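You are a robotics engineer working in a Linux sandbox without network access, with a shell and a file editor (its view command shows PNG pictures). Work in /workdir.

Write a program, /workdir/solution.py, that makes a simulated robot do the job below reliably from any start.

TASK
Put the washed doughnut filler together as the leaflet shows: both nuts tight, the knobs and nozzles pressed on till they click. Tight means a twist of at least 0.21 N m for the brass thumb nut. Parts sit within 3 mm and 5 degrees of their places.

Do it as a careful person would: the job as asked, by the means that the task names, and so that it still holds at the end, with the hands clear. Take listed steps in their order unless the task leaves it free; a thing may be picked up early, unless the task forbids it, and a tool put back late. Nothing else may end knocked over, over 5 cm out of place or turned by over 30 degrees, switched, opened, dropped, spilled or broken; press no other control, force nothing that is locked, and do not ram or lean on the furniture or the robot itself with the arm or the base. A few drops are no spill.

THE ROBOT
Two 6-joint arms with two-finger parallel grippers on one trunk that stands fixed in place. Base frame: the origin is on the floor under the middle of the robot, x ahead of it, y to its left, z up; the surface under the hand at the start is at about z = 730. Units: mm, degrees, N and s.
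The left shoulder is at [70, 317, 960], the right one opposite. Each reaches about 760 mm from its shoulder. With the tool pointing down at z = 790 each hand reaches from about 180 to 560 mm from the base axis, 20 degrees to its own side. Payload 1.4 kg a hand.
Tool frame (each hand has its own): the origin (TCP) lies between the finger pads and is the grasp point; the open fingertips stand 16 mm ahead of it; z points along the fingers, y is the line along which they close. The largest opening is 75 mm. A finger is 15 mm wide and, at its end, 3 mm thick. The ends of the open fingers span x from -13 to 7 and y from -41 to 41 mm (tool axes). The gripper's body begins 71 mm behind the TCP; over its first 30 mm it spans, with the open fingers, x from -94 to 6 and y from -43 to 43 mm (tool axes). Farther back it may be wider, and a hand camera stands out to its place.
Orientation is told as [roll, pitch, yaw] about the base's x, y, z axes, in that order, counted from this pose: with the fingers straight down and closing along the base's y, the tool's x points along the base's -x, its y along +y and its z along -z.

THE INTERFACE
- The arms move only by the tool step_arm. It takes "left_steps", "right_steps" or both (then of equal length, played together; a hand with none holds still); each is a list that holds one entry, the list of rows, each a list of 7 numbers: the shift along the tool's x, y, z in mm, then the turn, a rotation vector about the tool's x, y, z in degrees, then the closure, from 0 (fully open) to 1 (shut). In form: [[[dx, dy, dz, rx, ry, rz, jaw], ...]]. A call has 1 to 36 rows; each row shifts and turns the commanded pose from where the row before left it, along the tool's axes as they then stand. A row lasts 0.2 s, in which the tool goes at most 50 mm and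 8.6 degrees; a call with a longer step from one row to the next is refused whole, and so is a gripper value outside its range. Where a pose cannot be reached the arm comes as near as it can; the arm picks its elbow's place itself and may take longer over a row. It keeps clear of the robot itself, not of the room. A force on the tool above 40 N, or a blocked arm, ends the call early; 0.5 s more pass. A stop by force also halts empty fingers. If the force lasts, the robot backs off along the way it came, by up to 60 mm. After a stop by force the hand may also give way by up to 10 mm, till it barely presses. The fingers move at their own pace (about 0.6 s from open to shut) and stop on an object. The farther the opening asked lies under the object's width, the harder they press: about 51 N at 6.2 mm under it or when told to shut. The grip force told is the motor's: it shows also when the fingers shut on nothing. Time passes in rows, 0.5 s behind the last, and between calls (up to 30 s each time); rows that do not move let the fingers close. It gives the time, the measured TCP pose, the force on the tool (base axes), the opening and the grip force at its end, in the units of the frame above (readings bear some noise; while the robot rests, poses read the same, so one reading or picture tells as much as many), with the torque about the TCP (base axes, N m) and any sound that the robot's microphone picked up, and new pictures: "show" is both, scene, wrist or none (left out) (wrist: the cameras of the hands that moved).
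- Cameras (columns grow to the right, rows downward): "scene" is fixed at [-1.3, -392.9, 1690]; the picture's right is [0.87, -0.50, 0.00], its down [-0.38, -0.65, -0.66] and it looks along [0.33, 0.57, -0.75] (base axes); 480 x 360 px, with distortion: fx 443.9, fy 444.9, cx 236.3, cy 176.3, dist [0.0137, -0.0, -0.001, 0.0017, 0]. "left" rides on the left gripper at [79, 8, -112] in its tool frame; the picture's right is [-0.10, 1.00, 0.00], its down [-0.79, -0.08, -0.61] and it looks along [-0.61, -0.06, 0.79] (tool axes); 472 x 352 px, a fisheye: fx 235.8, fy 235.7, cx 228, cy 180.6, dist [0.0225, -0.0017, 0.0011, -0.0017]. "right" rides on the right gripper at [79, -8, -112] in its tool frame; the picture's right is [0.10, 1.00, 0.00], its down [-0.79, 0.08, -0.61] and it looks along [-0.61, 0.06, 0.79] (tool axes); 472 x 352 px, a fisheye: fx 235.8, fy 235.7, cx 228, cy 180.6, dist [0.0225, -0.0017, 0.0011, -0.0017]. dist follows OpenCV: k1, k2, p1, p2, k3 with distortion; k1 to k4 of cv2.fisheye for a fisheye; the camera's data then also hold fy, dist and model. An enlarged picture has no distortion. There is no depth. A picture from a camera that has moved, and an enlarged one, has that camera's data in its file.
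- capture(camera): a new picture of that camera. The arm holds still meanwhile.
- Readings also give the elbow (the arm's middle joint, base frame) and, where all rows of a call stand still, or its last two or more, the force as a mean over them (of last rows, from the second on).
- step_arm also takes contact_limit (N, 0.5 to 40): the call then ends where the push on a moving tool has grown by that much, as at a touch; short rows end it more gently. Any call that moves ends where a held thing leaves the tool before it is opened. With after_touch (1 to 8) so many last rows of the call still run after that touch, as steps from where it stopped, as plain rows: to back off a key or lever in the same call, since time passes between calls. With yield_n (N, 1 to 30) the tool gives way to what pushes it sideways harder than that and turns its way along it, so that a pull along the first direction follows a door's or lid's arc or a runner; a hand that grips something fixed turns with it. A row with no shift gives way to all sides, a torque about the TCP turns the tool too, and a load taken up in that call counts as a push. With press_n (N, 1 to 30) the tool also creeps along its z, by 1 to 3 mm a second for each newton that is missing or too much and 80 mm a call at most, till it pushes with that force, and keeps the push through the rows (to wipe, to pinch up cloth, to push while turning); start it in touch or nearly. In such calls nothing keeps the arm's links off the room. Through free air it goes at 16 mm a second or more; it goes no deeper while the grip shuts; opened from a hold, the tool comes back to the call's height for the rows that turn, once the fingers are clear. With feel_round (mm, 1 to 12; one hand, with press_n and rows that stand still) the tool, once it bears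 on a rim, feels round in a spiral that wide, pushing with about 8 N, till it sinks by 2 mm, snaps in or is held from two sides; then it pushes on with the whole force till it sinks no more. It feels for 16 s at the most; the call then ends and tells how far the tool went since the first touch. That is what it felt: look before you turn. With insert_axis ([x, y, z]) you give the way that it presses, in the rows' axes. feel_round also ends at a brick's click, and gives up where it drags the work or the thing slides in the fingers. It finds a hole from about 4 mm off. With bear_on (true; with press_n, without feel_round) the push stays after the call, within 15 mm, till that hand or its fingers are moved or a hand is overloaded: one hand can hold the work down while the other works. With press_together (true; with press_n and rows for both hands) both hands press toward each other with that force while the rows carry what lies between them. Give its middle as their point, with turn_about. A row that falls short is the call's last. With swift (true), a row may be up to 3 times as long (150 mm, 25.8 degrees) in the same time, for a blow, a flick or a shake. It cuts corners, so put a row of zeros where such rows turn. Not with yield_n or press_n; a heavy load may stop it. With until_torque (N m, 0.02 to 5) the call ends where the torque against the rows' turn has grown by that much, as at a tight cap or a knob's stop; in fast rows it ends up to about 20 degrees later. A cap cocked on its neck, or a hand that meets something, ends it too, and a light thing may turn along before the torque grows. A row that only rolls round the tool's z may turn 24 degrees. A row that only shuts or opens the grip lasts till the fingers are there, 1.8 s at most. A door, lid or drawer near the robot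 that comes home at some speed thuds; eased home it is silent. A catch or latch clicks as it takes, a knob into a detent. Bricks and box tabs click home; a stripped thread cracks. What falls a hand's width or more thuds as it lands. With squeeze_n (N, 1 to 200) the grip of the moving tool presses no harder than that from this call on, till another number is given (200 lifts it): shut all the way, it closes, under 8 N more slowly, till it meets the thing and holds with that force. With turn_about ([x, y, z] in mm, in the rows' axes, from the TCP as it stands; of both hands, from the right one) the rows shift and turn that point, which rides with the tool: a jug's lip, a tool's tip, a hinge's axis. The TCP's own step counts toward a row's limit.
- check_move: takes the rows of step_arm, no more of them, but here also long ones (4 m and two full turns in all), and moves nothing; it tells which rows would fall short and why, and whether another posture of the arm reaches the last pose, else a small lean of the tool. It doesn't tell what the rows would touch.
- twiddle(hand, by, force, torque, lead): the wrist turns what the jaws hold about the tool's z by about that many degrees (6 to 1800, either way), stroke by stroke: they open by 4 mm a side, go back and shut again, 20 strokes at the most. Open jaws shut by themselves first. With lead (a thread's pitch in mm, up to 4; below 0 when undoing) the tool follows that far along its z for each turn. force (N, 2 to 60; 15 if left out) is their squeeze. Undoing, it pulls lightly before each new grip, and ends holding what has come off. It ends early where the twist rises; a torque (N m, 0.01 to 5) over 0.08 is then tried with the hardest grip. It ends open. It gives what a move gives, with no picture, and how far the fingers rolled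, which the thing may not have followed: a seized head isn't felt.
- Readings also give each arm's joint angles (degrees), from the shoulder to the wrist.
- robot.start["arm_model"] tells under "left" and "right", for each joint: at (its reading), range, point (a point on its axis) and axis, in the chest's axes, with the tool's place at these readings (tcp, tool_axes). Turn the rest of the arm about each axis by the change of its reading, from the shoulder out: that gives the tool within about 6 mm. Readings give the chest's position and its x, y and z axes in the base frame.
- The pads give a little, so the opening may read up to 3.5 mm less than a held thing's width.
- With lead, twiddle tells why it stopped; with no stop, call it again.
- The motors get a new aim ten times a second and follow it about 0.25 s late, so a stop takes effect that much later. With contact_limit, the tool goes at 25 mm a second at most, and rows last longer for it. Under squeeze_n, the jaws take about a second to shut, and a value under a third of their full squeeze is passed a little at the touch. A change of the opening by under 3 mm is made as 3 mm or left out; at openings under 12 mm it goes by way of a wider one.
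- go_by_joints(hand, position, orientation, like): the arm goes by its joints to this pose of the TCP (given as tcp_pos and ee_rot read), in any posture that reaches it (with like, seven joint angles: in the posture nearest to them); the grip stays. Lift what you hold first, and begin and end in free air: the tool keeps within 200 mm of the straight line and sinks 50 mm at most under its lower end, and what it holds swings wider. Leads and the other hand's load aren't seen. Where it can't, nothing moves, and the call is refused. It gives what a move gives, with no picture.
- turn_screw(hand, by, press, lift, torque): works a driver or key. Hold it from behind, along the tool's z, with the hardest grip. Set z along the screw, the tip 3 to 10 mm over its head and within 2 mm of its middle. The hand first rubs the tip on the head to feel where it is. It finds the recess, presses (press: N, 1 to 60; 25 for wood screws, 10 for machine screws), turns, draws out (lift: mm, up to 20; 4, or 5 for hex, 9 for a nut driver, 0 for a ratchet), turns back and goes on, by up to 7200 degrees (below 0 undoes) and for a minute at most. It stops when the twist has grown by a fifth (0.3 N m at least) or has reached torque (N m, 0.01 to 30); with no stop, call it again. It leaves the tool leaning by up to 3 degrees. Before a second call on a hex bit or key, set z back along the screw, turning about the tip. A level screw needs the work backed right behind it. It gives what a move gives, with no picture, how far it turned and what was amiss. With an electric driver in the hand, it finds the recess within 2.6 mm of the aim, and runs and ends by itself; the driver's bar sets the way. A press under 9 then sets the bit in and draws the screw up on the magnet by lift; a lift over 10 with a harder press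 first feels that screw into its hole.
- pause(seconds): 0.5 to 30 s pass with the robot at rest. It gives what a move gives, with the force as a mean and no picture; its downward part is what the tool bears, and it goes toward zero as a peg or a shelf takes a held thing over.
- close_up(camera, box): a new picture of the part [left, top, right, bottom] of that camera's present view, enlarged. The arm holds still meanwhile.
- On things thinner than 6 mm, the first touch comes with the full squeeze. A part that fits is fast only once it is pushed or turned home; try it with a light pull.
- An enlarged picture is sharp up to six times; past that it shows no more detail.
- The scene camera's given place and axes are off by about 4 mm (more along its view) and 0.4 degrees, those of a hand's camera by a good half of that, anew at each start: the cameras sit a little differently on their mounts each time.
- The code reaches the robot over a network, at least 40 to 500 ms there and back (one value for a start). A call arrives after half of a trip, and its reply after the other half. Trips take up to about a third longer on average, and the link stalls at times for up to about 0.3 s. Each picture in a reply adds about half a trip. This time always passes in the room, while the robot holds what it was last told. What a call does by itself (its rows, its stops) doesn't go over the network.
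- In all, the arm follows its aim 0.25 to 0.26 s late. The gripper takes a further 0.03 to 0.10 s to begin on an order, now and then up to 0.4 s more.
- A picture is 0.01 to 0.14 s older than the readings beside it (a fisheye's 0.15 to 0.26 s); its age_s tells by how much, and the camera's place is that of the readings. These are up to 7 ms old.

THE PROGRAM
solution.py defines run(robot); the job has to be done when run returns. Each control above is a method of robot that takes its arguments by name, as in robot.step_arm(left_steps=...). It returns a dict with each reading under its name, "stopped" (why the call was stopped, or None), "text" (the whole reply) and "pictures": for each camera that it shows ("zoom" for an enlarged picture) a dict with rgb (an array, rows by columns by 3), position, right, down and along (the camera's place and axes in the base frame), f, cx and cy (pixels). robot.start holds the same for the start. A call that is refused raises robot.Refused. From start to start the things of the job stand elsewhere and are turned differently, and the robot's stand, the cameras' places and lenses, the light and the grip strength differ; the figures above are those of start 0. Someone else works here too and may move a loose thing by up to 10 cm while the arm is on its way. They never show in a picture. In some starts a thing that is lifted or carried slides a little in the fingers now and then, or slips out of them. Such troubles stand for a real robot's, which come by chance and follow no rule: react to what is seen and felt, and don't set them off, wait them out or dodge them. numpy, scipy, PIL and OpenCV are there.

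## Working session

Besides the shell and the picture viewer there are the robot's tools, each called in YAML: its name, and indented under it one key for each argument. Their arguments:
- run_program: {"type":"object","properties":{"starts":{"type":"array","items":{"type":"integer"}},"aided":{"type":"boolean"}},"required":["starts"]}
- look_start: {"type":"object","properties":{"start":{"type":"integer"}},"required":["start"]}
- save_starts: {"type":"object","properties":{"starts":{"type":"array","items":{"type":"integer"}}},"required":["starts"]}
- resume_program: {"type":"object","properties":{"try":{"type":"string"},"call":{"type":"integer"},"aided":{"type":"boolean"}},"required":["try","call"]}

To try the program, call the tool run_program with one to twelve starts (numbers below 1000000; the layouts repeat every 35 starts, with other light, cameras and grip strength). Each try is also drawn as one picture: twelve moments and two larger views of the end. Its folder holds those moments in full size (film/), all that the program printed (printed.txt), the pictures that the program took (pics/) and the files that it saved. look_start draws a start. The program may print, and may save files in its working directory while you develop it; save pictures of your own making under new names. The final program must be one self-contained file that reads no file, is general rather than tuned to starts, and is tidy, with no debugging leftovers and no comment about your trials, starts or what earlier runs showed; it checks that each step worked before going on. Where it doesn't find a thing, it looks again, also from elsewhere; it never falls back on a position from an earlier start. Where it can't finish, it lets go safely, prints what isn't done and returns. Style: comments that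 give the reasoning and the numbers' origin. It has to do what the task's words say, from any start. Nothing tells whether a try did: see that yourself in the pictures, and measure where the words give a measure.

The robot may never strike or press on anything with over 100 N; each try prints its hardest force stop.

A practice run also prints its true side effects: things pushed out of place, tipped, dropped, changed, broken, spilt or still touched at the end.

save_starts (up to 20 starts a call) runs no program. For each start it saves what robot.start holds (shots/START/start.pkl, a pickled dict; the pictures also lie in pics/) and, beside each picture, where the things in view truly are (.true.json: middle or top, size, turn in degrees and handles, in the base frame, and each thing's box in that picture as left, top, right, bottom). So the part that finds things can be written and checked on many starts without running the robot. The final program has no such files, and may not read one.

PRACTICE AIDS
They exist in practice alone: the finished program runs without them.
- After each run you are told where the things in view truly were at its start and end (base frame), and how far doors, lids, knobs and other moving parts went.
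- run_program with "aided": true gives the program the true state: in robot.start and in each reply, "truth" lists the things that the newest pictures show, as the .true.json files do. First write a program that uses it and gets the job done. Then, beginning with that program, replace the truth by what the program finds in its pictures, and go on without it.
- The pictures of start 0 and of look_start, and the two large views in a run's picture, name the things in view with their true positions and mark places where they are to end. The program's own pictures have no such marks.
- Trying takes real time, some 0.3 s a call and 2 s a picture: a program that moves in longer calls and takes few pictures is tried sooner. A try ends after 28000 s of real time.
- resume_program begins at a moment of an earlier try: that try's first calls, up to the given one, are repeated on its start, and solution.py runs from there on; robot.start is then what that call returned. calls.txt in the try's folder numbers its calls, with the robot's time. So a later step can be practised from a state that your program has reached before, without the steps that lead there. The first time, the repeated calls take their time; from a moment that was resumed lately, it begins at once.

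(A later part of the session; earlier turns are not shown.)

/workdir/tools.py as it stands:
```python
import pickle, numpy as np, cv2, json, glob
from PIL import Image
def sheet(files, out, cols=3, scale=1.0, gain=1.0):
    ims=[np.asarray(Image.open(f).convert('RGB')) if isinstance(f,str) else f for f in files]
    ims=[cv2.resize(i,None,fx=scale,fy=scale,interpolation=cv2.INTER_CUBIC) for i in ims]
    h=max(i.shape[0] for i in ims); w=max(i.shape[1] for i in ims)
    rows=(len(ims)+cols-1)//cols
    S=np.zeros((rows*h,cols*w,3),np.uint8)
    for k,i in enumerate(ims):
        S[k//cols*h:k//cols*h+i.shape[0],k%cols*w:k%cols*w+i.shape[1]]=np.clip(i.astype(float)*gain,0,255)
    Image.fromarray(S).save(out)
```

```bash
cd /workdir; python3 -c "
from tools import *
for i in range(20):
    th={}
    for c in ['scene','left','right']:
        for t in json.load(open(f'shots/{i}/pics/000_{c}.true.json'))['things']:
            th[(t['name'],tuple(t.get('centre',t.get('top',[]))))]=t
    print('START',i,len(th))
    by={}
    for (n,c),t in sorted(th.items()):
        by.setdefault(n,[]).append('(%d,%d,%d y%d t%d)'%(*c,t['yaw'],t['tilt']))
    for n in by: print('  ',n,' '.join(by[n]))
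" | head -130
```

```text
START 0 16
   black knob (283,473,762 y-92 t0) (284,528,762 y-92 t0) (286,583,763 y-92 t0)
   grey clamp plate (405,-45,760 y0 t0)
   red press bar (405,-113,760 y0 t0)
   red valve ball (333,684,739 y103 t0) (497,623,739 y-59 t0)
   steel barrel (283,666,760 y23 t0) (405,674,760 y5 t0) (541,325,760 y101 t0)
   white nozzle (312,29,750 y-90 t90) (312,84,750 y-90 t90) (447,83,750 y-90 t90)
   white piston (448,468,796 y-92 t0) (449,523,796 y-92 t0) (451,578,796 y-92 t0)
START 1 16
   black knob (316,579,762 y-89 t0) (317,524,762 y-89 t0) (318,469,762 y-89 t0)
   grey clamp plate (388,-16,760 y-2 t0)
   red press bar (385,-83,760 y-2 t0)
   red valve ball (310,324,739 y-107 t0) (467,643,739 y25 t0) (586,562,739 y-28 t0)
   steel barrel (308,380,747 y-179 t90) (553,672,760 y25 t0) (617,417,760 y-18 t0)
   white nozzle (298,62,750 y-92 t90) (300,117,750 y-92 t90)
   white piston (481,581,796 y-89 t0) (482,526,796 y-89 t0) (483,471,796 y-89 t0)
START 2 16
   black knob (330,470,762 y-91 t0) (331,525,762 y-91 t0) (332,580,763 y-91 t0)
   grey clamp plate (397,-56,760 y-11 t0)
   red press bar (384,-123,760 y-11 t0)
   red valve ball (415,649,739 y39 t0) (561,358,739 y79 t0) (580,451,739 y5 t0)
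   steel barrel (291,282,760 y-83 t0) (303,421,760 y76 t0) (604,551,760 y-34 t0)
   white nozzle (320,34,750 y-101 t90) (330,88,750 y-101 t90)
   white piston (495,466,796 y-91 t0) (496,521,796 y-91 t0) (497,576,796 y-91 t0)
START 3 16
   black knob (413,573,763 y-87 t0) (416,518,762 y-87 t0) (419,463,762 y-87 t0)
   grey clamp plate (422,-72,760 y-5 t0)
   red press bar (416,-140,760 y-5 t0)
   red valve ball (289,347,739 y117 t0) (385,658,739 y-14 t0) (664,591,739 y45 t0)
   steel barrel (282,601,760 y58 t0) (413,385,760 y-10 t0) (544,683,760 y-29 t0)
   white nozzle (334,9,750 y-95 t90) (339,64,750 y-95 t90)
   white piston (578,582,796 y-87 t0) (581,528,796 y-87 t0) (584,473,796 y-87 t0)
START 4 16
   black knob (314,440,762 y-92 t0) (316,495,762 y-92 t0) (317,550,763 y-92 t0)
   grey clamp plate (372,-106,760 y8 t0)
   red press bar (382,-173,760 y8 t0)
   red valve ball (304,204,739 y5 t0) (324,617,739 y177 t0) (497,622,739 y110 t0)
   steel barrel (232,350,760 y117 t0) (540,481,760 y145 t0) (557,354,760 y45 t0)
   white nozzle (261,8,750 y-82 t90) (269,-46,750 y-82 t90)
   white piston (479,435,796 y-92 t0) (481,490,796 y-92 t0) (482,545,796 y-92 t0)
START 5 16
   black knob (355,475,762 y-90 t0) (355,530,762 y-90 t0) (355,585,763 y-90 t0)
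   grey clamp plate (396,-67,760 y-5 t0)
   red press bar (390,-134,760 y-5 t0)
   red valve ball (252,505,739 y-47 t0) (272,668,739 y-127 t0) (306,320,739 y94 t0)
   steel barrel (383,429,761 y65 t53) (431,663,760 y-139 t0) (541,656,760 y116 t0)
   white nozzle (309,15,750 y-95 t90) (314,70,750 y-95 t90)
   white piston (520,475,796 y-90 t0) (520,530,796 y-90 t0) (520,585,796 y-90 t0)
START 6 16
   black knob (355,475,762 y-90 t0) (355,530,762 y-90 t0) (355,585,763 y-90 t0)
   grey clamp plate (482,-37,760 y12 t0)
   red press bar (496,-103,760 y12 t0)
   red valve ball (247,464,739 y-54 t0) (307,415,739 y-102 t0) (374,347,739 y-147 t0)
   steel barrel (260,313,760 y135 t0) (334,253,760 y120 t0) (591,494,760 y-51 t0)
   white nozzle (364,70,750 y-78 t90) (375,16,750 y-78 t90)
   white piston (520,475,796 y-90 t0) (520,530,796 y-90 t0) (520,585,796 y-90 t0)
START 7 16
   black knob (377,439,762 y-104 t0) (390,492,762 y-104 t0) (403,545,763 y-104 t0)
   grey clamp plate (419,-81,760 y-1 t0)
   red press bar (417,-149,760 y-1 t0)
   red valve ball (249,396,739 y85 t0) (320,211,739 y-47 t0) (360,233,739 y-17 t0)
   steel barrel (347,302,760 y48 t0) (610,168,760 y7 t0) (665,452,748 y-105 t90)
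   white nozzle (326,-6,750 y-91 t90) (327,49,750 y-91 t90)
   white piston (537,398,796 y-104 t0) (550,452,796 y-104 t0) (563,505,796 y-104 t0)
START 8 16
   black knob (305,425,762 y-90 t0) (305,480,762 y-90 t0) (305,535,763 y-90 t0)
   grey clamp plate (341,-108,760 y-1 t0)
   red press bar (340,-176,760 y-1 t0)
   red valve ball (181,515,739 y127 t179) (219,338,739 y30 t0) (351,617,739 y5 t0)
   steel barrel (176,563,760 y98 t0) (287,239,760 y30 t0) (536,360,760 y-101 t0)
   white nozzle (249,-33,750 y-91 t90) (249,22,750 y-91 t90)
   white piston (470,425,796 y-90 t0) (470,480,796 y-90 t0) (470,535,796 y-90 t0)
START 9 16
   black knob (348,588,763 y-86 t0) (352,533,762 y-86 t0) (355,478,762 y-86 t0)
   grey clamp plate (465,-35,760 y-1 t0)
   red press bar (464,-103,760 y-1 t0)
   red valve ball (284,280,739 y-53 t0) (348,436,739 y-8 t0) (488,439,739 y38 t0)
   steel barrel (288,371,760 y170 t0) (336,306,760 y28 t0) (612,451,760 y-40 t0)
   white nozzle (373,40,750 y-91 t90) (374,95,750 y-91 t90)
   white piston (513,598,796 y-86 t0) (516,544,796 y-86 t0) (520,489,796 y-86 t0)
START 10 16
   black knob (253,467,762 y-94 t0) (257,522,762 y-94 t0) (261,577,763 y-94 t0)
   grey clamp plate (323,-38,760 y-5 t0)
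   red press bar (317,-106,760 y-5 t0)
   red valve ball (259,257,739 y-178 t0) (358,683,739 y-47 t0)
   steel barrel (270,168,760 y123 t0) (424,411,766 y70 t21) (483,443,760 y-24 t0)
   white nozzle (236,44,750 y-95 t90) (241,99,750 y-95 t90) (375,87,750 y-95 t90)
   white piston (418,456,796 y-94 t0) (422,511,796 y-94 t0) (425,566,796 y-94 t0)
START 11 16
   black knob (360,426,762 y-93 t0) (362,481,762 y-93 t0) (365,535,763 y-93 t0)
   grey clamp plate (375,-91,760 y4 t0)
   red press bar (380,-159,760 y4 t0)
   red valve ball (229,413,739 y-26 t0) (301,110,739 y-33 t0) (613,484,739 y-72 t0)
   steel barrel (266,592,760 y176 t0) (286,328,760 y-73 t0) (575,234,760 y31 t0)
   white nozzle (272,30,750 y-86 t90) (276,-25,750 y-86 t90)
   white piston (524,418,796 y-93 t0) (527,473,796 y-93 t0) (530,528,796 y-93 t0)
START 12 16
   black knob (306,602,763 y-87 t0) (309,547,762 y-87 t0) (312,492,762 y-87 t0)
   grey clamp plate (484,-58,760 y7 t0)
   red press bar (492,-125,760 y7 t0)
   red valve ball (265,383,739 y82 t0) (519,427,739 y-169 t0) (563,634,739 y114 t0)
   steel barrel (323,442,760 y84 t0) (367,662,760 y-32 t0) (386,496,776 y-87 t0)
   white nozzle (375,59,750 y-83 t90) (382,4,750 y-83 t90)
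   white piston (470,611,796 y-87 t0) (473,556,796 y-87 t0) (476,501,796 y-87 t0)
START 13 16
   black knob (355,475,762 y-90 t0) (355,530,762 y-90 t0) (355,585,763 y-90 t0)
   grey clamp plate (402,-13,760 y0 t0)
   red press bar (402,-81,760 y0 t0)
   red valve ball (258,352,739 y122 t0) (577,500,739 y-162 t0)
   steel barrel (273,415,760 y79 t0) (437,427,760 y-29 t56) (516,651,760 y-159 t0)
   white nozzle (308,61,750 y-90 t90) (308,116,750 y-90 t90) (443,116,750 y-90 t90)
   white piston (520,475,796 y-90 t0) (520,530,796 y-90 t0) (520,585,796 y-90 t0)
START 14 16
   black knob (347,577,763 y-88 t0) (349,522,762 y-88 t0) (350,467,762 y-88 t0)
   grey clamp plate (394,-77,760 y-1 t0)
   red press bar (392,-145,760 y-1 t0)
   red valve ball (229,278,739 y151 t0) (233,565,739 y36 t0) (616,538,739 y84 t0)
   steel barrel (355,408,760 y-143 t0) (476,666,760 y34 t0) (599,419,760 y7 t0)
   white nozzle (302,-1,750 y-91 t90) (303,54,750 y-91 t90)
   white piston (512,581,796 y-88 t0) (514,527,796 y-88 t0) (515,472,796 y-88 t0)
START 15 16
   black knob (355,475,762 y-90 t0) (355,530,762 y-90 t0) (355,585,763 y-90 t0)
   grey clamp plate (417,-73,760 y0 t0)
   red press bar (417,-141,760 y0 t0)
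   red valve ball (271,245,739 y-170 t0) (292,638,739 y-7 t0) (603,408,739 y38 t0)
   steel barrel (237,619,760 y17 t0) (279,307,760 y-15 t0) (593,335,760 y71 t0)
   white nozzle (324,1,750 y-90 t90) (324,56,750 y-90 t90)
   white piston (520,475,796 y-90 t0) (520,530,796 y-90 t0) (520,585,796 y-90 t0)
START 16 16
   black knob (355,475,762 y-90 t0) (355,530,762 y-90 t0) (355,585,763 y-90 t0)Exception ignored on flushing sys.stdout:
BrokenPipeError: [Errno 32] Broken pipe
```

```bash
cd /workdir; python3 -c "
from tools import *
for i in list(range(16,20))+list(range(35,38)):
    th={}
    for c in ['scene','left','right']:
        for t in json.load(open(f'shots/{i}/pics/000_{c}.true.json'))['things']:
            th[(t['name'],tuple(t.get('centre',t.get('top',[]))))]=t
    print('START',i,len(th))
    by={}
    for (n,c),t in sorted(th.items()):
        by.setdefault(n,[]).append('(%d,%d,%d y%d t%d)'%(*c,t['yaw'],t['tilt']))
    for n in by: print('  ',n,' '.join(by[n]))
for i in list(range(35,55)):
    d=pickle.load(open(f'shots/{i}/start.pkl','rb'))
    p=d['pictures']['scene']
    print(i,p['position'],p['along'],p['f'],d['left_tcp_pos'],d['right_tcp_pos'], d['pictures']['left']['f'])
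sheet([f'shots/{i}/pics/000_scene.png' for i in list(range(12,20))+[35,36,37,38]],'tmp/s.png',cols=4,gain=1.5)
"
```

```text
START 16 16
   black knob (355,475,762 y-90 t0) (355,530,762 y-90 t0) (355,585,763 y-90 t0)
   grey clamp plate (433,-44,760 y-11 t0)
   red press bar (420,-111,760 y-11 t0)
   red valve ball (273,184,739 y-4 t0) (390,421,739 y94 t0)
   steel barrel (240,364,760 y-163 t0) (376,647,760 y-117 t0) (612,336,760 y-153 t0)
   white nozzle (355,46,750 y-101 t90) (365,100,750 y-101 t90) (498,75,750 y-101 t90)
   white piston (520,475,796 y-90 t0) (520,530,796 y-90 t0) (520,585,796 y-90 t0)
START 17 16
   black knob (355,475,762 y-90 t0) (355,530,762 y-90 t0) (355,585,763 y-90 t0)
   grey clamp plate (482,-56,760 y4 t0)
   red press bar (486,-123,760 y4 t0)
   red valve ball (240,404,739 y-149 t0) (392,685,739 y122 t0)
   steel barrel (224,654,760 y-50 t0) (233,548,760 y90 t0) (611,317,760 y156 t0)
   white nozzle (380,67,750 y-86 t90) (384,12,750 y-86 t90) (515,76,750 y-86 t90)
   white piston (520,475,796 y-90 t0) (520,530,796 y-90 t0) (520,585,796 y-90 t0)
START 18 16
   black knob (304,501,762 y-89 t0) (304,556,763 y-89 t0) (305,446,762 y-89 t0)
   grey clamp plate (441,-48,760 y12 t0)
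   red press bar (455,-114,760 y12 t0)
   red valve ball (222,330,739 y93 t0) (284,361,739 y-10 t0) (607,418,739 y-4 t176)
   steel barrel (252,615,760 y56 t0) (357,389,760 y51 t0) (388,654,760 y-24 t0)
   white nozzle (321,58,750 y-78 t90) (333,4,750 y-78 t90)
   white piston (469,504,796 y-89 t0) (469,559,796 y-89 t0) (470,449,796 y-89 t0)
START 19 16
   black knob (353,476,762 y-91 t0) (354,531,762 y-91 t0) (356,586,763 y-91 t0)
   grey clamp plate (386,-74,760 y0 t0)
   red press bar (386,-142,760 y0 t0)
   red valve ball (331,247,739 y112 t0) (361,329,739 y-23 t0)
   steel barrel (250,563,760 y-97 t0) (303,665,760 y51 t0) (411,679,760 y-114 t0)
   white nozzle (293,1,750 y-90 t90) (294,56,750 y-90 t90) (429,55,750 y-90 t90)
   white piston (518,472,796 y-91 t0) (519,527,796 y-91 t0) (521,582,796 y-91 t0)
START 35 16
   black knob (283,473,762 y-92 t0) (284,528,762 y-92 t0) (286,583,763 y-92 t0)
   grey clamp plate (405,-45,760 y0 t0)
   red press bar (405,-113,760 y0 t0)
   red valve ball (333,684,739 y103 t0) (489,669,739 y-153 t0)
   steel barrel (283,666,760 y23 t0) (405,674,760 y5 t0) (541,325,760 y101 t0)
   white nozzle (312,29,750 y-90 t90) (312,84,750 y-90 t90) (447,83,750 y-90 t90)
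   white piston (448,468,796 y-92 t0) (449,523,796 y-92 t0) (451,578,796 y-92 t0)
START 36 16
   black knob (316,579,762 y-89 t0) (317,524,762 y-89 t0) (318,469,762 y-89 t0)
   grey clamp plate (388,-16,760 y-2 t0)
   red press bar (385,-83,760 y-2 t0)
   red valve ball (310,324,739 y-107 t0) (467,643,739 y25 t0) (586,562,739 y-28 t0)
   steel barrel (308,380,747 y-179 t90) (553,672,760 y25 t0) (617,417,760 y-18 t0)
   white nozzle (298,62,750 y-92 t90) (300,117,750 y-92 t90)
   white piston (481,581,796 y-89 t0) (482,526,796 y-89 t0) (483,471,796 y-89 t0)
START 37 16
   black knob (330,470,762 y-91 t0) (331,525,762 y-91 t0) (332,580,763 y-91 t0)
   grey clamp plate (397,-56,760 y-11 t0)
   red press bar (384,-123,760 y-11 t0)
   red valve ball (415,649,739 y39 t0) (561,358,739 y79 t0) (580,451,739 y5 t0)
   steel barrel (291,282,760 y-83 t0) (303,421,760 y76 t0) (604,551,760 y-34 t0)
   white nozzle (320,34,750 y-101 t90) (330,88,750 y-101 t90)
   white piston (495,466,796 y-91 t0) (496,521,796 y-91 t0) (497,576,796 y-91 t0)
35 [ -40.5 -437.8 1636. ] [ 0.3443  0.606  -0.7171] 488.5 [264.4, 294.5, 1014.4] [398.6, -301.3, 882.9] 235.8
36 [ -26.8 -348.1 1699.9] [ 0.3863  0.5291 -0.7555] 444.6 [157.9, 543.5, 1013.1] [398.4, -302.6, 883.5] 235.8
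37 [-218.5 -359.7 1506.5] [ 0.5872  0.5359 -0.6067] 464.0 [312.5, 460.3, 1015.2] [401.5, -302.5, 883.7] 235.8
38 [ 100.2 -331.2 1747. ] [ 0.2733  0.5093 -0.816 ] 422.2 [264.8, 375.1, 1013.7] [397.2, -302.2, 883.2] 235.8
39 [-187.7 -639.  1877.2] [ 0.4325  0.5641 -0.7034] 488.5 [156.1, 532.4, 1015.8] [398.2, -298.1, 883.4] 235.8
40 [ -93.4 -481.1 1605.6] [ 0.4713  0.5774 -0.6667] 488.5 [157.1, 543.1, 1014.7] [399.8, -301.1, 883.1] 235.8
41 [ -37.5 -449.9 1543.8] [ 0.4204  0.6092 -0.6724] 426.3 [158.1, 539.4, 1014.6] [399.8, -300.5, 883.5] 235.8
42 [  20.4 -352.  1673.5] [ 0.3752  0.5281 -0.7618] 421.4 [292.9, 412.5, 1014.2] [399.8, -302.2, 888.5] 235.8
43 [-142.2 -469.6 1495.3] [ 0.5434  0.5643 -0.6215] 453.2 [313.2, 394.5, 1015.4] [398.9, -302.4, 883.0] 235.8
44 [ -81.8  698.5 1589.7] [ 0.4447 -0.4102 -0.7962] 480.1 [296.3, 394.3, 1014.5] [398.6, -302.4, 883.0] 235.8
45 [-104.2 -331.8 1663.2] [ 0.4038  0.5067 -0.7617] 450.1 [158.0, 545.2, 1015.1] [397.9, -298.2, 883.6] 235.8
46 [-155.1 -333.8 1565. ] [ 0.5142  0.5071 -0.6917] 448.8 [270.7, 288.8, 1014.3] [391.1, -301.7, 884.1] 235.8
47 [-130.5 -468.2 1485.7] [ 0.5515  0.6012 -0.5783] 488.5 [156.5, 546.3, 1015.3] [398.7, -301.1, 883.3] 235.8
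48 [-229.9 -399.  1516. ] [ 0.6481  0.4952 -0.5785] 488.5 [157.1, 540.1, 1014.9] [398.1, -302.4, 883.7] 235.8
49 [ 138.8  146.4 1908.4] [ 0.2172  0.0104 -0.9761] 425.8 [156.9, 542.0, 1015.2] [399.2, -302.2, 883.0] 235.8
50 [  -6.6 -568.3 1524.1] [ 0.3907  0.6798 -0.6206] 452.8 [237.6, 351.1, 1014.4] [399.9, -299.9, 883.0] 235.8
51 [ 133.   172.3 1892.6] [ 0.2461 -0.0063 -0.9692] 426.7 [218.8, 328.7, 1014.1] [399.5, -302.0, 883.1] 235.8
52 [ -80.3 -379.8 1641.6] [ 0.4276  0.5681 -0.7032] 488.5 [156.5, 543.6, 1015.4] [397.2, -302.3, 883.7] 235.8
53 [-173.3 -344.7 1606. ] [ 0.4302  0.5853 -0.6873] 475.2 [156.1, 540.7, 1014.7] [398.8, -301.5, 883.0] 235.8
54 [  32.1 -451.8 1625.3] [ 0.2485  0.6444 -0.7232] 438.7 [160.3, 543.0, 1014.1] [401.1, -302.3, 881.9] 235.8
```

View /workdir/tmp/s.png

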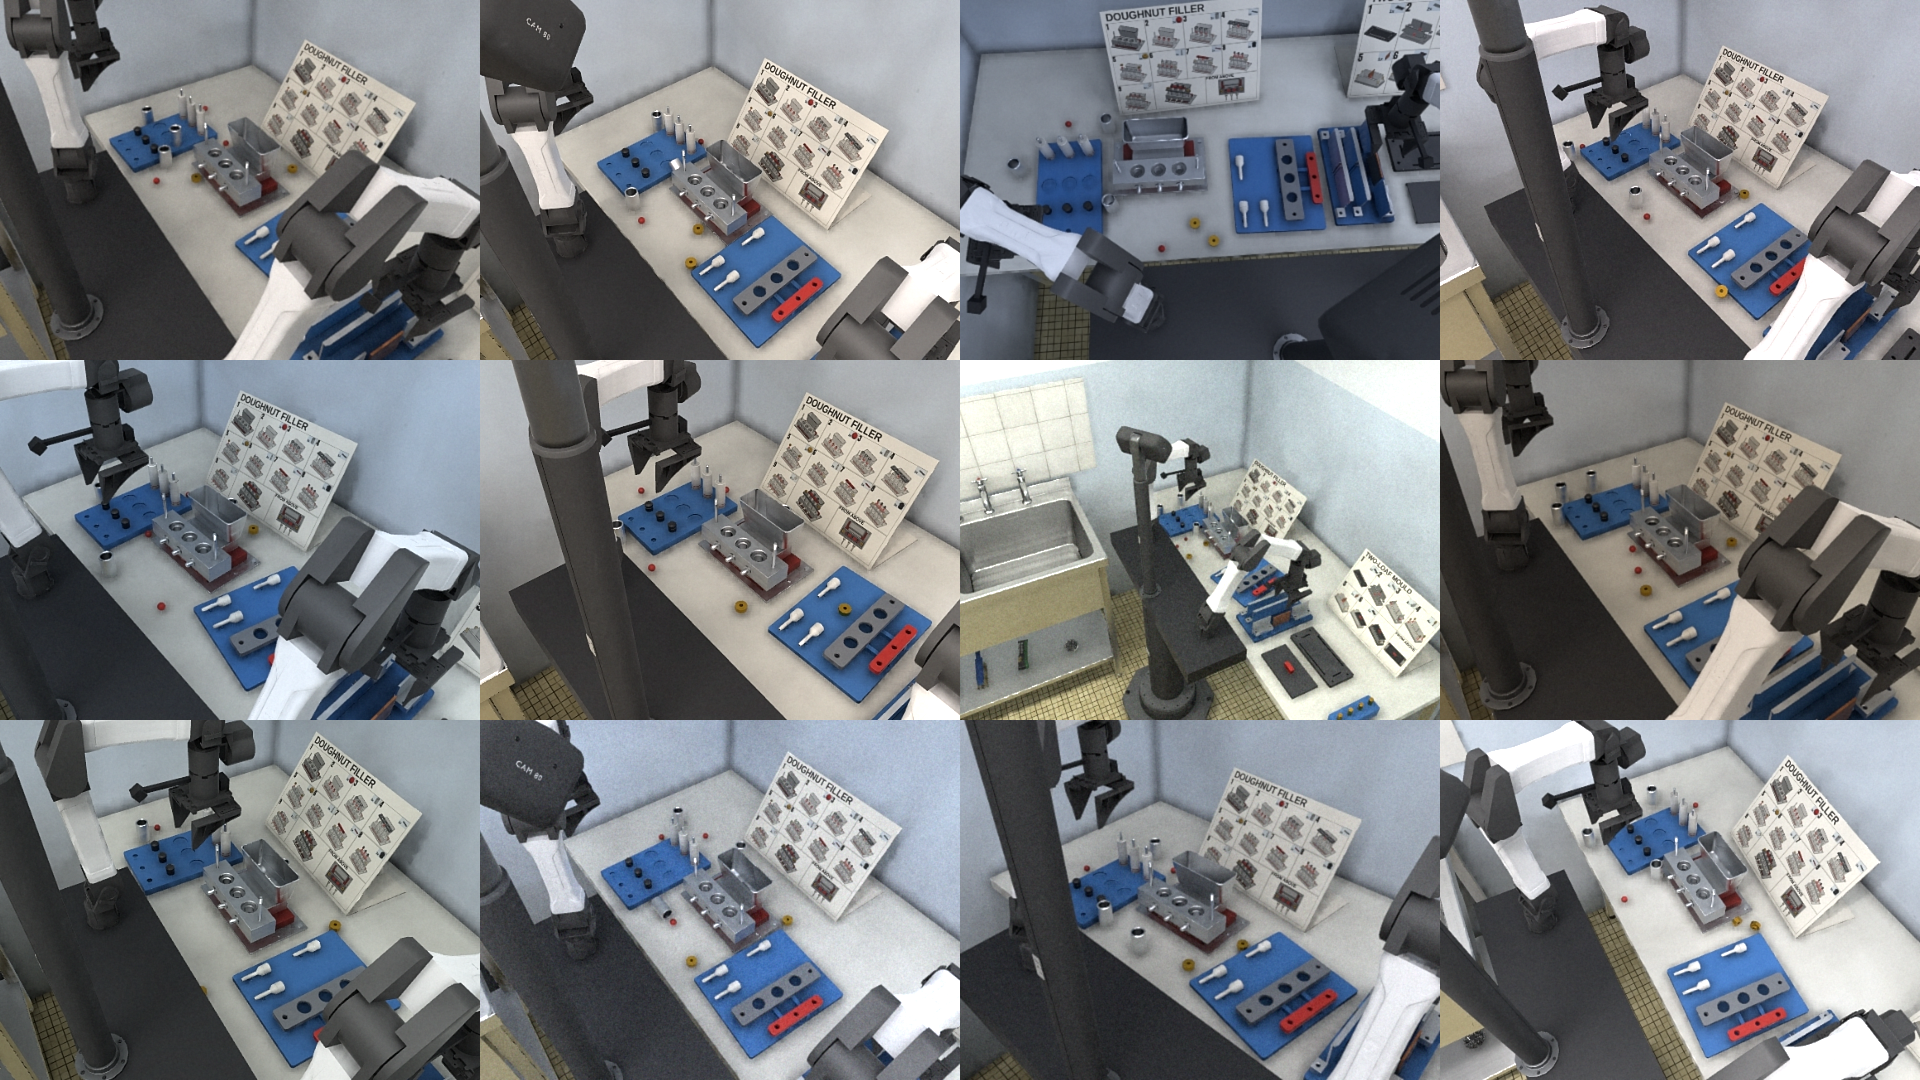

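```bash
cd /workdir; cat > solution.py <<'E'
import numpy as np, time, os, pickle, sys
from scipy.spatial.transform import Rotation as Rot
R0=np.diag([-1.,1,-1])
def pose(r,h='left'):
    return np.array(r[h+'_tcp_pos']), Rot.from_euler('xyz',r[h+'_ee_rot'],degrees=True).as_matrix()@R0
def run(robot):
    print(os.getcwd(), os.listdir('.'), os.cpu_count(), sys.version, os.path.exists('/workdir/tools.py'))
    import cv2, scipy; print(cv2.__version__, scipy.__version__, np.__version__)
    print(robot.start.keys()); print(robot.start.get('truth'))
    print([m for m in dir(robot) if not m.startswith('_')])
    def step(rows,**k):
        t=time.time()
        r=robot.step_arm(left_steps=[rows],**k)
        print(np.round(np.sum(rows,0)[:6],1),len(rows),'->',r['time_s'],r['left_tcp_pos'],r['left_ee_rot'],r['left_contact_force'],r['left_joint angles'],r['stopped'],'%.2f'%(time.time()-t))
        return r
    r=step([[0,0,0,0,0,0,0]])
    print(r['text']); print(r.keys())
    r=step([[0,0,0,0,0,0,0]])
    p,R=pose(r)
    d=R.T@(np.array([350,280,950])-p)/10
    r=step([[*d,0,0,0,0]]*10)
    for i in range(3): r=step([[0,0,0,0,0,0,0]])
    for ax in range(3):
        for s in [1]*6+[-1]*8+[1,1]:
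            row=[0]*7; row[ax]=s
            r=step([row])
    r=step([[0,0,0,0,0,0,0]],show='both')
    print(r['text'])
    t=time.time(); r=robot.capture(camera='left'); print(time.time()-t, r['text'], r.keys())
    t=time.time(); r=robot.close_up(camera='left',box=[118,60,338,224]); print(time.time()-t, r['text'], r.keys())
    print({k:v for k,v in r['pictures']['zoom'].items() if k!='rgb'})
    t=time.time(); r=robot.close_up(camera='left',box=[0,0,472,352]); print(time.time()-t)
    print({k:v for k,v in r['pictures']['zoom'].items() if k!='rgb'})
    t=time.time(); r=robot.close_up(camera='left',box=[10,10,110,85]); print(time.time()-t)
    print({k:v for k,v in r['pictures']['zoom'].items() if k!='rgb'})
    r=robot.check_move(left_steps=[[[-400,0,0,0,0,0,0]]]); print(r)
    a=np.random.rand(1000,1000); t=time.time(); a@a; print('matmul',time.time()-t)
E
```

```text
(no output)
```

run_program:
  starts: [0,7,9,14]
  aided: true

```text
start 0: the program ran to its end; ended at 67 s after 60 calls; force stops 0; side effects: none; picture: runs/005_start0/film.png
truly, at the start (base frame, mm): red valve ball middle [333.0, 684.0, 739.0], turned 103.0 degrees; steel barrel middle [405.0, 674.0, 760.0], turned 5.0 degrees; white piston middle [451.0, 578.0, 796.0], turned -92.0 degrees; steel barrel middle [541.0, 325.0, 760.0], turned 101.0 degrees; white piston middle [449.0, 523.0, 796.0], turned -92.0 degrees; red valve ball middle [497.0, 623.0, 739.0], turned -59.0 degrees; steel barrel middle [283.0, 666.0, 760.0], turned 23.0 degrees; white piston middle [448.0, 468.0, 796.0], turned -92.0 degrees; grey clamp plate middle [405.0, -45.0, 760.0], turned 0.0 degrees; red press bar middle [405.0, -113.0, 760.0], turned 0.0 degrees; black knob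 middle [286.0, 583.0, 763.0], turned -92.0 degrees; white nozzle middle [312.0, 29.0, 750.0], turned -90.0 degrees; black knob middle [284.0, 528.0, 762.0], turned -92.0 degrees; white nozzle middle [312.0, 84.0, 750.0], turned -90.0 degrees; black knob middle [283.0, 473.0, 762.0], turned -92.0 degrees; white nozzle middle [447.0, 83.0, 750.0], turned -90.0 degrees
truly, at the end (base frame, mm): red valve ball middle [333.0, 684.0, 739.0], turned 103.0 degrees; steel barrel middle [405.0, 674.0, 760.0], turned 5.0 degrees; white piston middle [451.0, 578.0, 796.0], turned -92.0 degrees; steel barrel middle [541.0, 325.0, 760.0], turned 101.0 degrees; white piston middle [449.0, 523.0, 796.0], turned -92.0 degrees; steel barrel middle [283.0, 666.0, 760.0], turned 23.0 degrees; white piston middle [448.0, 468.0, 796.0], turned -92.0 degrees; grey clamp plate middle [405.0, -45.0, 760.0], turned 0.0 degrees; red press bar middle [405.0, -113.0, 760.0], turned 0.0 degrees; black knob middle [286.0, 583.0, 763.0], turned -92.0 degrees; white nozzle middle [312.0, 29.0, 750.0], turned -90.0 degrees; black knob middle [284.0, 528.0, 762.0], turned -92.0 degrees; white nozzle middle [312.0, 84.0, 750.0], turned -90.0 degrees; black knob middle [283.0, 473.0, 762.0], turned -92.0 degrees; white nozzle middle [447.0, 83.0, 750.0], turned -90.0 degrees; brass thumb nut middle [556.0, 114.0, 738.0], turned -160.0 degrees
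 hand would fall short': 'row 1 (row 1: joint 4 at its end (1 is at the shoulder); short by 276.0 mm and 0.0 degrees; no clear posture reaches the last pose from here)', 'truth': [{'name': 'red valve ball', 'centre': [333.0, 684.0, 739.0], 'size': [19.0, 19.0, 19.0], 'yaw': 103.0, 'tilt': 0, 'foot_top_z': [730.0, 749.0]}, {'name': 'steel barrel', 'centre': [405.0, 674.0, 760.0], 'size': [36.0, 36.0, 60.0], 'yaw': 5.0, 'tilt': 0, 'foot_top_z': [730.0, 790.0]}, {'name': 'white piston', 'centre': [451.0, 578.0, 796.0], 'size': [27.0, 27.0, 119.0], 'yaw': -92.0, 'tilt': 0, 'foot_top_z': [736.0, 855.0]}, {'name': 'steel barrel', 'centre': [541.0, 325.0, 760.0], 'size': [36.0, 36.0, 60.0], 'yaw': 101.0, 'tilt': 0, 'foot_top_z': [730.0, 790.0]}, {'name': 'white piston', 'centre': [449.0, 523.0, 796.0], 'size': [27.0, 27.0, 119.0], 'yaw': -92.0, 'tilt': 0, 'foot_top_z': [736.0, 855.0]}, {'name': 'steel barrel', 'centre': [283.0, 666.0, 760.0], 'size': [36.0, 36.0, 60.0], 'yaw': 23.0, 'tilt': 0, 'foot_top_z': [730.0, 790.0]}, {'name': 'white piston', 'centre': [448.0, 468.0, 796.0], 'size': [27.0, 27.0, 119.0], 'yaw': -92.0, 'tilt': 0, 'foot_top_z': [736.0, 855.0]}, {'name': 'grey clamp plate', 'centre': [405.0, -45.0, 760.0], 'size': [236.0, 50.0, 12.0], 'yaw': 0.0, 'tilt': 0, 'foot_top_z': [754.0, 766.0]}, {'name': 'red press bar', 'centre': [405.0, -113.0, 760.0], 'size': [150.0, 26.0, 12.0], 'yaw': 0.0, 'tilt': 0, 'foot_top_z': [754.0, 766.0]}, {'name': 'black knob', 'centre': [286.0, 583.0, 763.0], 'size': [24.0, 24.0, 25.0], 'yaw': -92.0, 'tilt': 0, 'foot_top_z': [750.0, 775.0]}, {'name': 'white nozzle', 'centre': [312.0, 29.0, 750.0], 'size': [22.0, 22.0, 70.0], 'yaw': -90.0, 'tilt': 90, 'foot_top_z': [739.0, 761.0]}, {'name': 'black knob', 'centre': [284.0, 528.0, 762.0],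 'size': [24.0, 24.0, 25.0], 'yaw': -92.0, 'tilt': 0, 'foot_top_z': [750.0, 775.0]}, {'name': 'white nozzle', 'centre': [312.0, 84.0, 750.0], 'size': [22.0, 22.0, 70.0], 'yaw': -90.0, 'tilt': 90, 'foot_top_z': [739.0, 761.0]}, {'name': 'black knob', 'centre': [283.0, 473.0, 762.0], 'size': [24.0, 24.0, 25.0], 'yaw': -92.0, 'tilt': 0, 'foot_top_z': [750.0, 775.0]}, {'name': 'white nozzle', 'centre': [447.0, 83.0, 750.0], 'size': [22.0, 22.0, 70.0], 'yaw': -90.0, 'tilt': 90, 'foot_top_z': [739.0, 761.0]}, {'name': 'brass thumb nut', 'centre': [556.0, 114.0, 738.0], 'size': [29.0, 28.0, 16.0], 'yaw': -160.0, 'tilt': 0, 'foot_top_z': [730.0, 746.0]}], 'pictures': {}}
matmul 0.03077530860900879

start 7: the program ran to its end; ended at 61 s after 60 calls; force stops 0; side effects: none; picture: runs/005_start7/film.png
truly, at the start (base frame, mm): red valve ball middle [360.0, 233.0, 739.0], turned -17.0 degrees; steel barrel middle [347.0, 302.0, 760.0], turned 48.0 degrees; white piston middle [563.0, 505.0, 796.0], turned -104.0 degrees; red valve ball middle [320.0, 211.0, 739.0], turned -47.0 degrees; steel barrel middle [665.0, 452.0, 748.0], turned -105.0 degrees; white piston middle [550.0, 452.0, 796.0], turned -104.0 degrees; red valve ball middle [249.0, 396.0, 739.0], turned 85.0 degrees; steel barrel middle [610.0, 168.0, 760.0], turned 7.0 degrees; white piston middle [537.0, 398.0, 796.0], turned -104.0 degrees; grey clamp plate middle [419.0, -81.0, 760.0], turned -1.0 degrees; red press bar middle [417.0, -149.0, 760.0], turned -1.0 degrees; black knob middle [403.0, 545.0, 763.0], turned -104.0 degrees; white nozzle middle [326.0, -6.0, 750.0], turned -91.0 degrees; black knob middle [390.0, 492.0, 762.0], turned -104.0 degrees; white nozzle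 middle [327.0, 49.0, 750.0], turned -91.0 degrees; black knob middle [377.0, 439.0, 762.0], turned -104.0 degrees
truly, at the end (base frame, mm): red valve ball middle [360.0, 233.0, 739.0], turned -17.0 degrees; steel barrel middle [347.0, 302.0, 760.0], turned 48.0 degrees; white piston middle [563.0, 505.0, 796.0], turned -104.0 degrees; red valve ball middle [320.0, 211.0, 739.0], turned -47.0 degrees; steel barrel middle [665.0, 452.0, 748.0], turned -105.0 degrees; white piston middle [550.0, 452.0, 796.0], turned -104.0 degrees; red valve ball middle [249.0, 396.0, 739.0], turned 85.0 degrees; steel barrel middle [610.0, 168.0, 760.0], turned 7.0 degrees; white piston middle [537.0, 398.0, 796.0], turned -104.0 degrees; grey clamp plate middle [419.0, -81.0, 760.0], turned -1.0 degrees; red press bar middle [417.0, -149.0, 760.0], turned -1.0 degrees; black knob middle [403.0, 545.0, 763.0], turned -104.0 degrees; white nozzle middle [326.0, -6.0, 750.0], turned -91.0 degrees; black knob middle [390.0, 492.0, 762.0], turned -104.0 degrees; white nozzle middle [327.0, 49.0, 750.0], turned -91.0 degrees; black knob middle [377.0, 439.0, 762.0], turned -104.0 degrees
ld fall short': 'row 1 (row 1: joint 4 at its end (1 is at the shoulder); short by 269.0 mm and 0.0 degrees; no clear posture reaches the last pose from here)', 'truth': [{'name': 'red valve ball', 'centre': [360.0, 233.0, 739.0], 'size': [19.0, 19.0, 19.0], 'yaw': -17.0, 'tilt': 0, 'foot_top_z': [730.0, 749.0]}, {'name': 'steel barrel', 'centre': [347.0, 302.0, 760.0], 'size': [36.0, 36.0, 60.0], 'yaw': 48.0, 'tilt': 0, 'foot_top_z': [730.0, 790.0]}, {'name': 'white piston', 'centre': [563.0, 505.0, 796.0], 'size': [27.0, 27.0, 119.0], 'yaw': -104.0, 'tilt': 0, 'foot_top_z': [736.0, 855.0]}, {'name':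 'red valve ball', 'centre': [320.0, 211.0, 739.0], 'size': [19.0, 19.0, 19.0], 'yaw': -47.0, 'tilt': 0, 'foot_top_z': [730.0, 749.0]}, {'name': 'steel barrel', 'centre': [665.0, 452.0, 748.0], 'size': [36.0, 36.0, 60.0], 'yaw': -105.0, 'tilt': 90, 'foot_top_z': [723.0, 773.0]}, {'name': 'white piston', 'centre': [550.0, 452.0, 796.0], 'size': [27.0, 27.0, 119.0], 'yaw': -104.0, 'tilt': 0, 'foot_top_z': [736.0, 855.0]}, {'name': 'red valve ball', 'centre': [249.0, 396.0, 739.0], 'size': [19.0, 19.0, 19.0], 'yaw': 85.0, 'tilt': 0, 'foot_top_z': [730.0, 749.0]}, {'name': 'steel barrel', 'centre': [610.0, 168.0, 760.0], 'size': [36.0, 36.0, 60.0], 'yaw': 7.0, 'tilt': 0, 'foot_top_z': [730.0, 790.0]}, {'name': 'white piston', 'centre': [537.0, 398.0, 796.0], 'size': [27.0, 27.0, 119.0], 'yaw': -104.0, 'tilt': 0, 'foot_top_z': [736.0, 855.0]}, {'name': 'grey clamp plate', 'centre': [419.0, -81.0, 760.0], 'size': [236.0, 50.0, 12.0], 'yaw': -1.0, 'tilt': 0, 'foot_top_z': [754.0, 766.0]}, {'name': 'red press bar', 'centre': [417.0, -149.0, 760.0], 'size': [150.0, 26.0, 12.0], 'yaw': -1.0, 'tilt': 0, 'foot_top_z': [754.0, 766.0]}, {'name': 'black knob', 'centre': [403.0, 545.0, 763.0], 'size': [24.0, 24.0, 25.0], 'yaw': -104.0, 'tilt': 0, 'foot_top_z': [750.0, 775.0]}, {'name': 'white nozzle', 'centre': [326.0, -6.0, 750.0], 'size': [22.0, 22.0, 70.0], 'yaw': -91.0, 'tilt': 90, 'foot_top_z': [739.0, 761.0]}, {'name': 'black knob', 'centre': [390.0, 492.0, 762.0], 'size': [24.0, 24.0, 25.0], 'yaw': -104.0, 'tilt': 0, 'foot_top_z': [750.0, 775.0]}, {'name': 'white nozzle', 'centre': [327.0, 49.0, 750.0], 'size': [22.0, 22.0, 70.0], 'yaw': -91.0, 'tilt': 90, 'foot_top_z': [739.0, 761.0]}, {'name': 'black knob', 'centre': [377.0, 439.0, 762.0], 'size': [24.0, 24.0, 25.0], 'yaw': -104.0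, 'tilt': 0, 'foot_top_z': [750.0, 775.0]}], 'pictures': {}}
matmul 0.03709053993225098

start 9: the program ran to its end; ended at 45 s after 60 calls; force stops 0; side effects: none; picture: runs/005_start9/film.png
truly, at the start (base frame, mm): red valve ball middle [348.0, 436.0, 739.0], turned -8.0 degrees; steel barrel middle [336.0, 306.0, 760.0], turned 28.0 degrees; white piston middle [513.0, 598.0, 796.0], turned -86.0 degrees; red valve ball middle [488.0, 439.0, 739.0], turned 38.0 degrees; steel barrel middle [288.0, 371.0, 760.0], turned 170.0 degrees; white piston middle [516.0, 544.0, 796.0], turned -86.0 degrees; red valve ball middle [284.0, 280.0, 739.0], turned -53.0 degrees; steel barrel middle [612.0, 451.0, 760.0], turned -40.0 degrees; white piston middle [520.0, 489.0, 796.0], turned -86.0 degrees; grey clamp plate middle [465.0, -35.0, 760.0], turned -1.0 degrees; red press bar middle [464.0, -103.0, 760.0], turned -1.0 degrees; black knob middle [348.0, 588.0, 763.0], turned -86.0 degrees; white nozzle middle [373.0, 40.0, 750.0], turned -91.0 degrees; black knob middle [352.0, 533.0, 762.0], turned -86.0 degrees; white nozzle middle [374.0, 95.0, 750.0], turned -91.0 degrees; black knob middle [355.0, 478.0, 762.0], turned -86.0 degrees
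truly, at the end (base frame, mm): red valve ball middle [348.0, 436.0, 739.0], turned -8.0 degrees; steel barrel middle [336.0, 306.0, 760.0], turned 28.0 degrees; white piston middle [513.0, 598.0, 796.0], turned -86.0 degrees; red valve ball middle [488.0, 439.0, 739.0], turned 38.0 degrees; steel barrel middle [288.0, 371.0, 760.0], turned 170.0 degrees; white piston middle [516.0, 544.0, 796.0], turned -86.0 degrees; red valve ball middle [284.0, 280.0, 739.0], turned -53.0 degrees; white piston middle [520.0, 489.0, 796.0], turned -86.0 degrees; grey clamp plate middle [465.0, -35.0, 760.0], turned -1.0 degrees; red press bar middle [464.0, -103.0, 760.0], turned -1.0 degrees; black knob middle [348.0, 588.0, 763.0], turned -86.0 degrees; white nozzle middle [373.0, 40.0, 750.0], turned -91.0 degrees; black knob middle [352.0, 533.0, 762.0], turned -86.0 degrees; white nozzle middle [374.0, 95.0, 750.0], turned -91.0 degrees; black knob middle [355.0, 478.0, 762.0], turned -86.0 degrees; white nozzle middle [509.0, 93.0, 750.0], turned -91.0 degrees
nd would fall short': 'row 1 (row 1: joint 4 at its end (1 is at the shoulder); short by 270.0 mm and 0.0 degrees; no clear posture reaches the last pose from here)', 'truth': [{'name': 'red valve ball', 'centre': [348.0, 436.0, 739.0], 'size': [19.0, 19.0, 19.0], 'yaw': -8.0, 'tilt': 0, 'foot_top_z': [730.0, 749.0]}, {'name': 'steel barrel', 'centre': [336.0, 306.0, 760.0], 'size': [36.0, 36.0, 60.0], 'yaw': 28.0, 'tilt': 0, 'foot_top_z': [730.0, 790.0]}, {'name': 'white piston', 'centre': [513.0, 598.0, 796.0], 'size': [27.0, 27.0, 119.0], 'yaw': -86.0, 'tilt': 0, 'foot_top_z': [736.0, 855.0]}, {'name': 'red valve ball', 'centre': [488.0, 439.0, 739.0], 'size': [19.0, 19.0, 19.0], 'yaw': 38.0, 'tilt': 0, 'foot_top_z':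 [730.0, 749.0]}, {'name': 'steel barrel', 'centre': [288.0, 371.0, 760.0], 'size': [36.0, 36.0, 60.0], 'yaw': 170.0, 'tilt': 0, 'foot_top_z': [730.0, 790.0]}, {'name': 'white piston', 'centre': [516.0, 544.0, 796.0], 'size': [27.0, 27.0, 119.0], 'yaw': -86.0, 'tilt': 0, 'foot_top_z': [736.0, 855.0]}, {'name': 'red valve ball', 'centre': [284.0, 280.0, 739.0], 'size': [19.0, 19.0, 19.0], 'yaw': -53.0, 'tilt': 0, 'foot_top_z': [730.0, 749.0]}, {'name': 'white piston', 'centre': [520.0, 489.0, 796.0], 'size': [27.0, 27.0, 119.0], 'yaw': -86.0, 'tilt': 0, 'foot_top_z': [736.0, 855.0]}, {'name': 'grey clamp plate', 'centre': [465.0, -35.0, 760.0], 'size': [236.0, 50.0, 12.0], 'yaw': -1.0, 'tilt': 0, 'foot_top_z': [754.0, 766.0]}, {'name': 'red press bar', 'centre': [464.0, -103.0, 760.0], 'size': [150.0, 26.0, 12.0], 'yaw': -1.0, 'tilt': 0, 'foot_top_z': [754.0, 766.0]}, {'name': 'black knob', 'centre': [348.0, 588.0, 763.0], 'size': [24.0, 24.0, 25.0], 'yaw': -86.0, 'tilt': 0, 'foot_top_z': [750.0, 775.0]}, {'name': 'white nozzle', 'centre': [373.0, 40.0, 750.0], 'size': [22.0, 22.0, 70.0], 'yaw': -91.0, 'tilt': 90, 'foot_top_z': [739.0, 761.0]}, {'name': 'black knob', 'centre': [352.0, 533.0, 762.0], 'size': [24.0, 24.0, 25.0], 'yaw': -86.0, 'tilt': 0, 'foot_top_z': [750.0, 775.0]}, {'name': 'white nozzle', 'centre': [374.0, 95.0, 750.0], 'size': [22.0, 22.0, 70.0], 'yaw': -91.0, 'tilt': 90, 'foot_top_z': [739.0, 761.0]}, {'name': 'black knob', 'centre': [355.0, 478.0, 762.0], 'size': [24.0, 24.0, 25.0], 'yaw': -86.0, 'tilt': 0, 'foot_top_z': [750.0, 775.0]}, {'name': 'white nozzle', 'centre': [509.0, 93.0, 750.0], 'size': [22.0, 22.0, 70.0], 'yaw': -91.0, 'tilt': 90, 'foot_top_z': [739.0, 761.0]}], 'pictures': {}}
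matmul 0.038812875747680664

start 14: the program ran to its end; ended at 50 s after 60 calls; force stops 0; side effects: none; picture: runs/005_start14/film.png
truly, at the start (base frame, mm): red valve ball middle [616.0, 538.0, 739.0], turned 84.0 degrees; steel barrel middle [599.0, 419.0, 760.0], turned 7.0 degrees; white piston middle [512.0, 581.0, 796.0], turned -88.0 degrees; red valve ball middle [233.0, 565.0, 739.0], turned 36.0 degrees; steel barrel middle [355.0, 408.0, 760.0], turned -143.0 degrees; white piston middle [514.0, 527.0, 796.0], turned -88.0 degrees; red valve ball middle [229.0, 278.0, 739.0], turned 151.0 degrees; steel barrel middle [476.0, 666.0, 760.0], turned 34.0 degrees; white piston middle [515.0, 472.0, 796.0], turned -88.0 degrees; grey clamp plate middle [394.0, -77.0, 760.0], turned -1.0 degrees; red press bar middle [392.0, -145.0, 760.0], turned -1.0 degrees; black knob middle [347.0, 577.0, 763.0], turned -88.0 degrees; white nozzle middle [302.0, -1.0, 750.0], turned -91.0 degrees; black knob middle [349.0, 522.0, 762.0], turned -88.0 degrees; white nozzle middle [303.0, 54.0, 750.0], turned -91.0 degrees; black knob middle [350.0, 467.0, 762.0], turned -88.0 degrees
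truly, at the end (base frame, mm): red valve ball middle [616.0, 538.0, 739.0], turned 84.0 degrees; steel barrel middle [599.0, 419.0, 760.0], turned 7.0 degrees; white piston middle [512.0, 581.0, 796.0], turned -88.0 degrees; red valve ball middle [233.0, 565.0, 739.0], turned 36.0 degrees; steel barrel middle [355.0, 408.0, 760.0], turned -143.0 degrees; white piston middle [514.0, 527.0, 796.0], turned -88.0 degrees; red valve ball middle [229.0, 278.0, 739.0], turned 151.0 degrees; steel barrel middle [476.0, 666.0, 760.0], turned 34.0 degrees; white piston middle [515.0, 472.0, 796.0], turned -88.0 degrees; grey clamp plate middle [394.0, -77.0, 760.0], turned -1.0 degrees; red press bar middle [392.0, -145.0, 760.0], turned -1.0 degrees; black knob middle [347.0, 577.0, 763.0], turned -88.0 degrees; white nozzle middle [302.0, -1.0, 750.0], turned -91.0 degrees; black knob middle [349.0, 522.0, 762.0], turned -88.0 degrees; white nozzle middle [303.0, 54.0, 750.0], turned -91.0 degrees; black knob middle [350.0, 467.0, 762.0], turned -88.0 degrees
and would fall short': 'row 1 (row 1: joint 4 at its end (1 is at the shoulder); short by 271.0 mm and 0.0 degrees; no clear posture reaches the last pose from here)', 'truth': [{'name': 'red valve ball', 'centre': [616.0, 538.0, 739.0], 'size': [19.0, 19.0, 19.0], 'yaw': 84.0, 'tilt': 0, 'foot_top_z': [730.0, 749.0]}, {'name': 'steel barrel', 'centre': [599.0, 419.0, 760.0], 'size': [36.0, 36.0, 60.0], 'yaw': 7.0, 'tilt': 0, 'foot_top_z': [730.0, 790.0]}, {'name': 'white piston', 'centre': [512.0, 581.0, 796.0], 'size': [27.0, 27.0, 119.0], 'yaw': -88.0, 'tilt': 0, 'foot_top_z': [736.0, 855.0]}, {'name': 'red valve ball', 'centre': [233.0, 565.0, 739.0], 'size': [19.0, 19.0, 19.0], 'yaw': 36.0, 'tilt': 0, 'foot_top_z':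 [730.0, 749.0]}, {'name': 'steel barrel', 'centre': [355.0, 408.0, 760.0], 'size': [36.0, 36.0, 60.0], 'yaw': -143.0, 'tilt': 0, 'foot_top_z': [730.0, 790.0]}, {'name': 'white piston', 'centre': [514.0, 527.0, 796.0], 'size': [27.0, 27.0, 119.0], 'yaw': -88.0, 'tilt': 0, 'foot_top_z': [736.0, 855.0]}, {'name': 'red valve ball', 'centre': [229.0, 278.0, 739.0], 'size': [19.0, 19.0, 19.0], 'yaw': 151.0, 'tilt': 0, 'foot_top_z': [730.0, 749.0]}, {'name': 'steel barrel', 'centre': [476.0, 666.0, 760.0], 'size': [36.0, 36.0, 60.0], 'yaw': 34.0, 'tilt': 0, 'foot_top_z': [730.0, 790.0]}, {'name': 'white piston', 'centre': [515.0, 472.0, 796.0], 'size': [27.0, 27.0, 119.0], 'yaw': -88.0, 'tilt': 0, 'foot_top_z': [736.0, 855.0]}, {'name': 'grey clamp plate', 'centre': [394.0, -77.0, 760.0], 'size': [236.0, 50.0, 12.0], 'yaw': -1.0, 'tilt': 0, 'foot_top_z': [754.0, 766.0]}, {'name': 'red press bar', 'centre': [392.0, -145.0, 760.0], 'size': [150.0, 26.0, 12.0], 'yaw': -1.0, 'tilt': 0, 'foot_top_z': [754.0, 766.0]}, {'name': 'black knob', 'centre': [347.0, 577.0, 763.0], 'size': [24.0, 24.0, 25.0], 'yaw': -88.0, 'tilt': 0, 'foot_top_z': [750.0, 775.0]}, {'name': 'white nozzle', 'centre': [302.0, -1.0, 750.0], 'size': [22.0, 22.0, 70.0], 'yaw': -91.0, 'tilt': 90, 'foot_top_z': [739.0, 761.0]}, {'name': 'black knob', 'centre': [349.0, 522.0, 762.0], 'size': [24.0, 24.0, 25.0], 'yaw': -88.0, 'tilt': 0, 'foot_top_z': [750.0, 775.0]}, {'name': 'white nozzle', 'centre': [303.0, 54.0, 750.0], 'size': [22.0, 22.0, 70.0], 'yaw': -91.0, 'tilt': 90, 'foot_top_z': [739.0, 761.0]}, {'name': 'black knob', 'centre': [350.0, 467.0, 762.0], 'size': [24.0, 24.0, 25.0], 'yaw': -88.0, 'tilt': 0, 'foot_top_z': [750.0, 775.0]}], 'pictures': {}}
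matmul 0.035392045974731445
```

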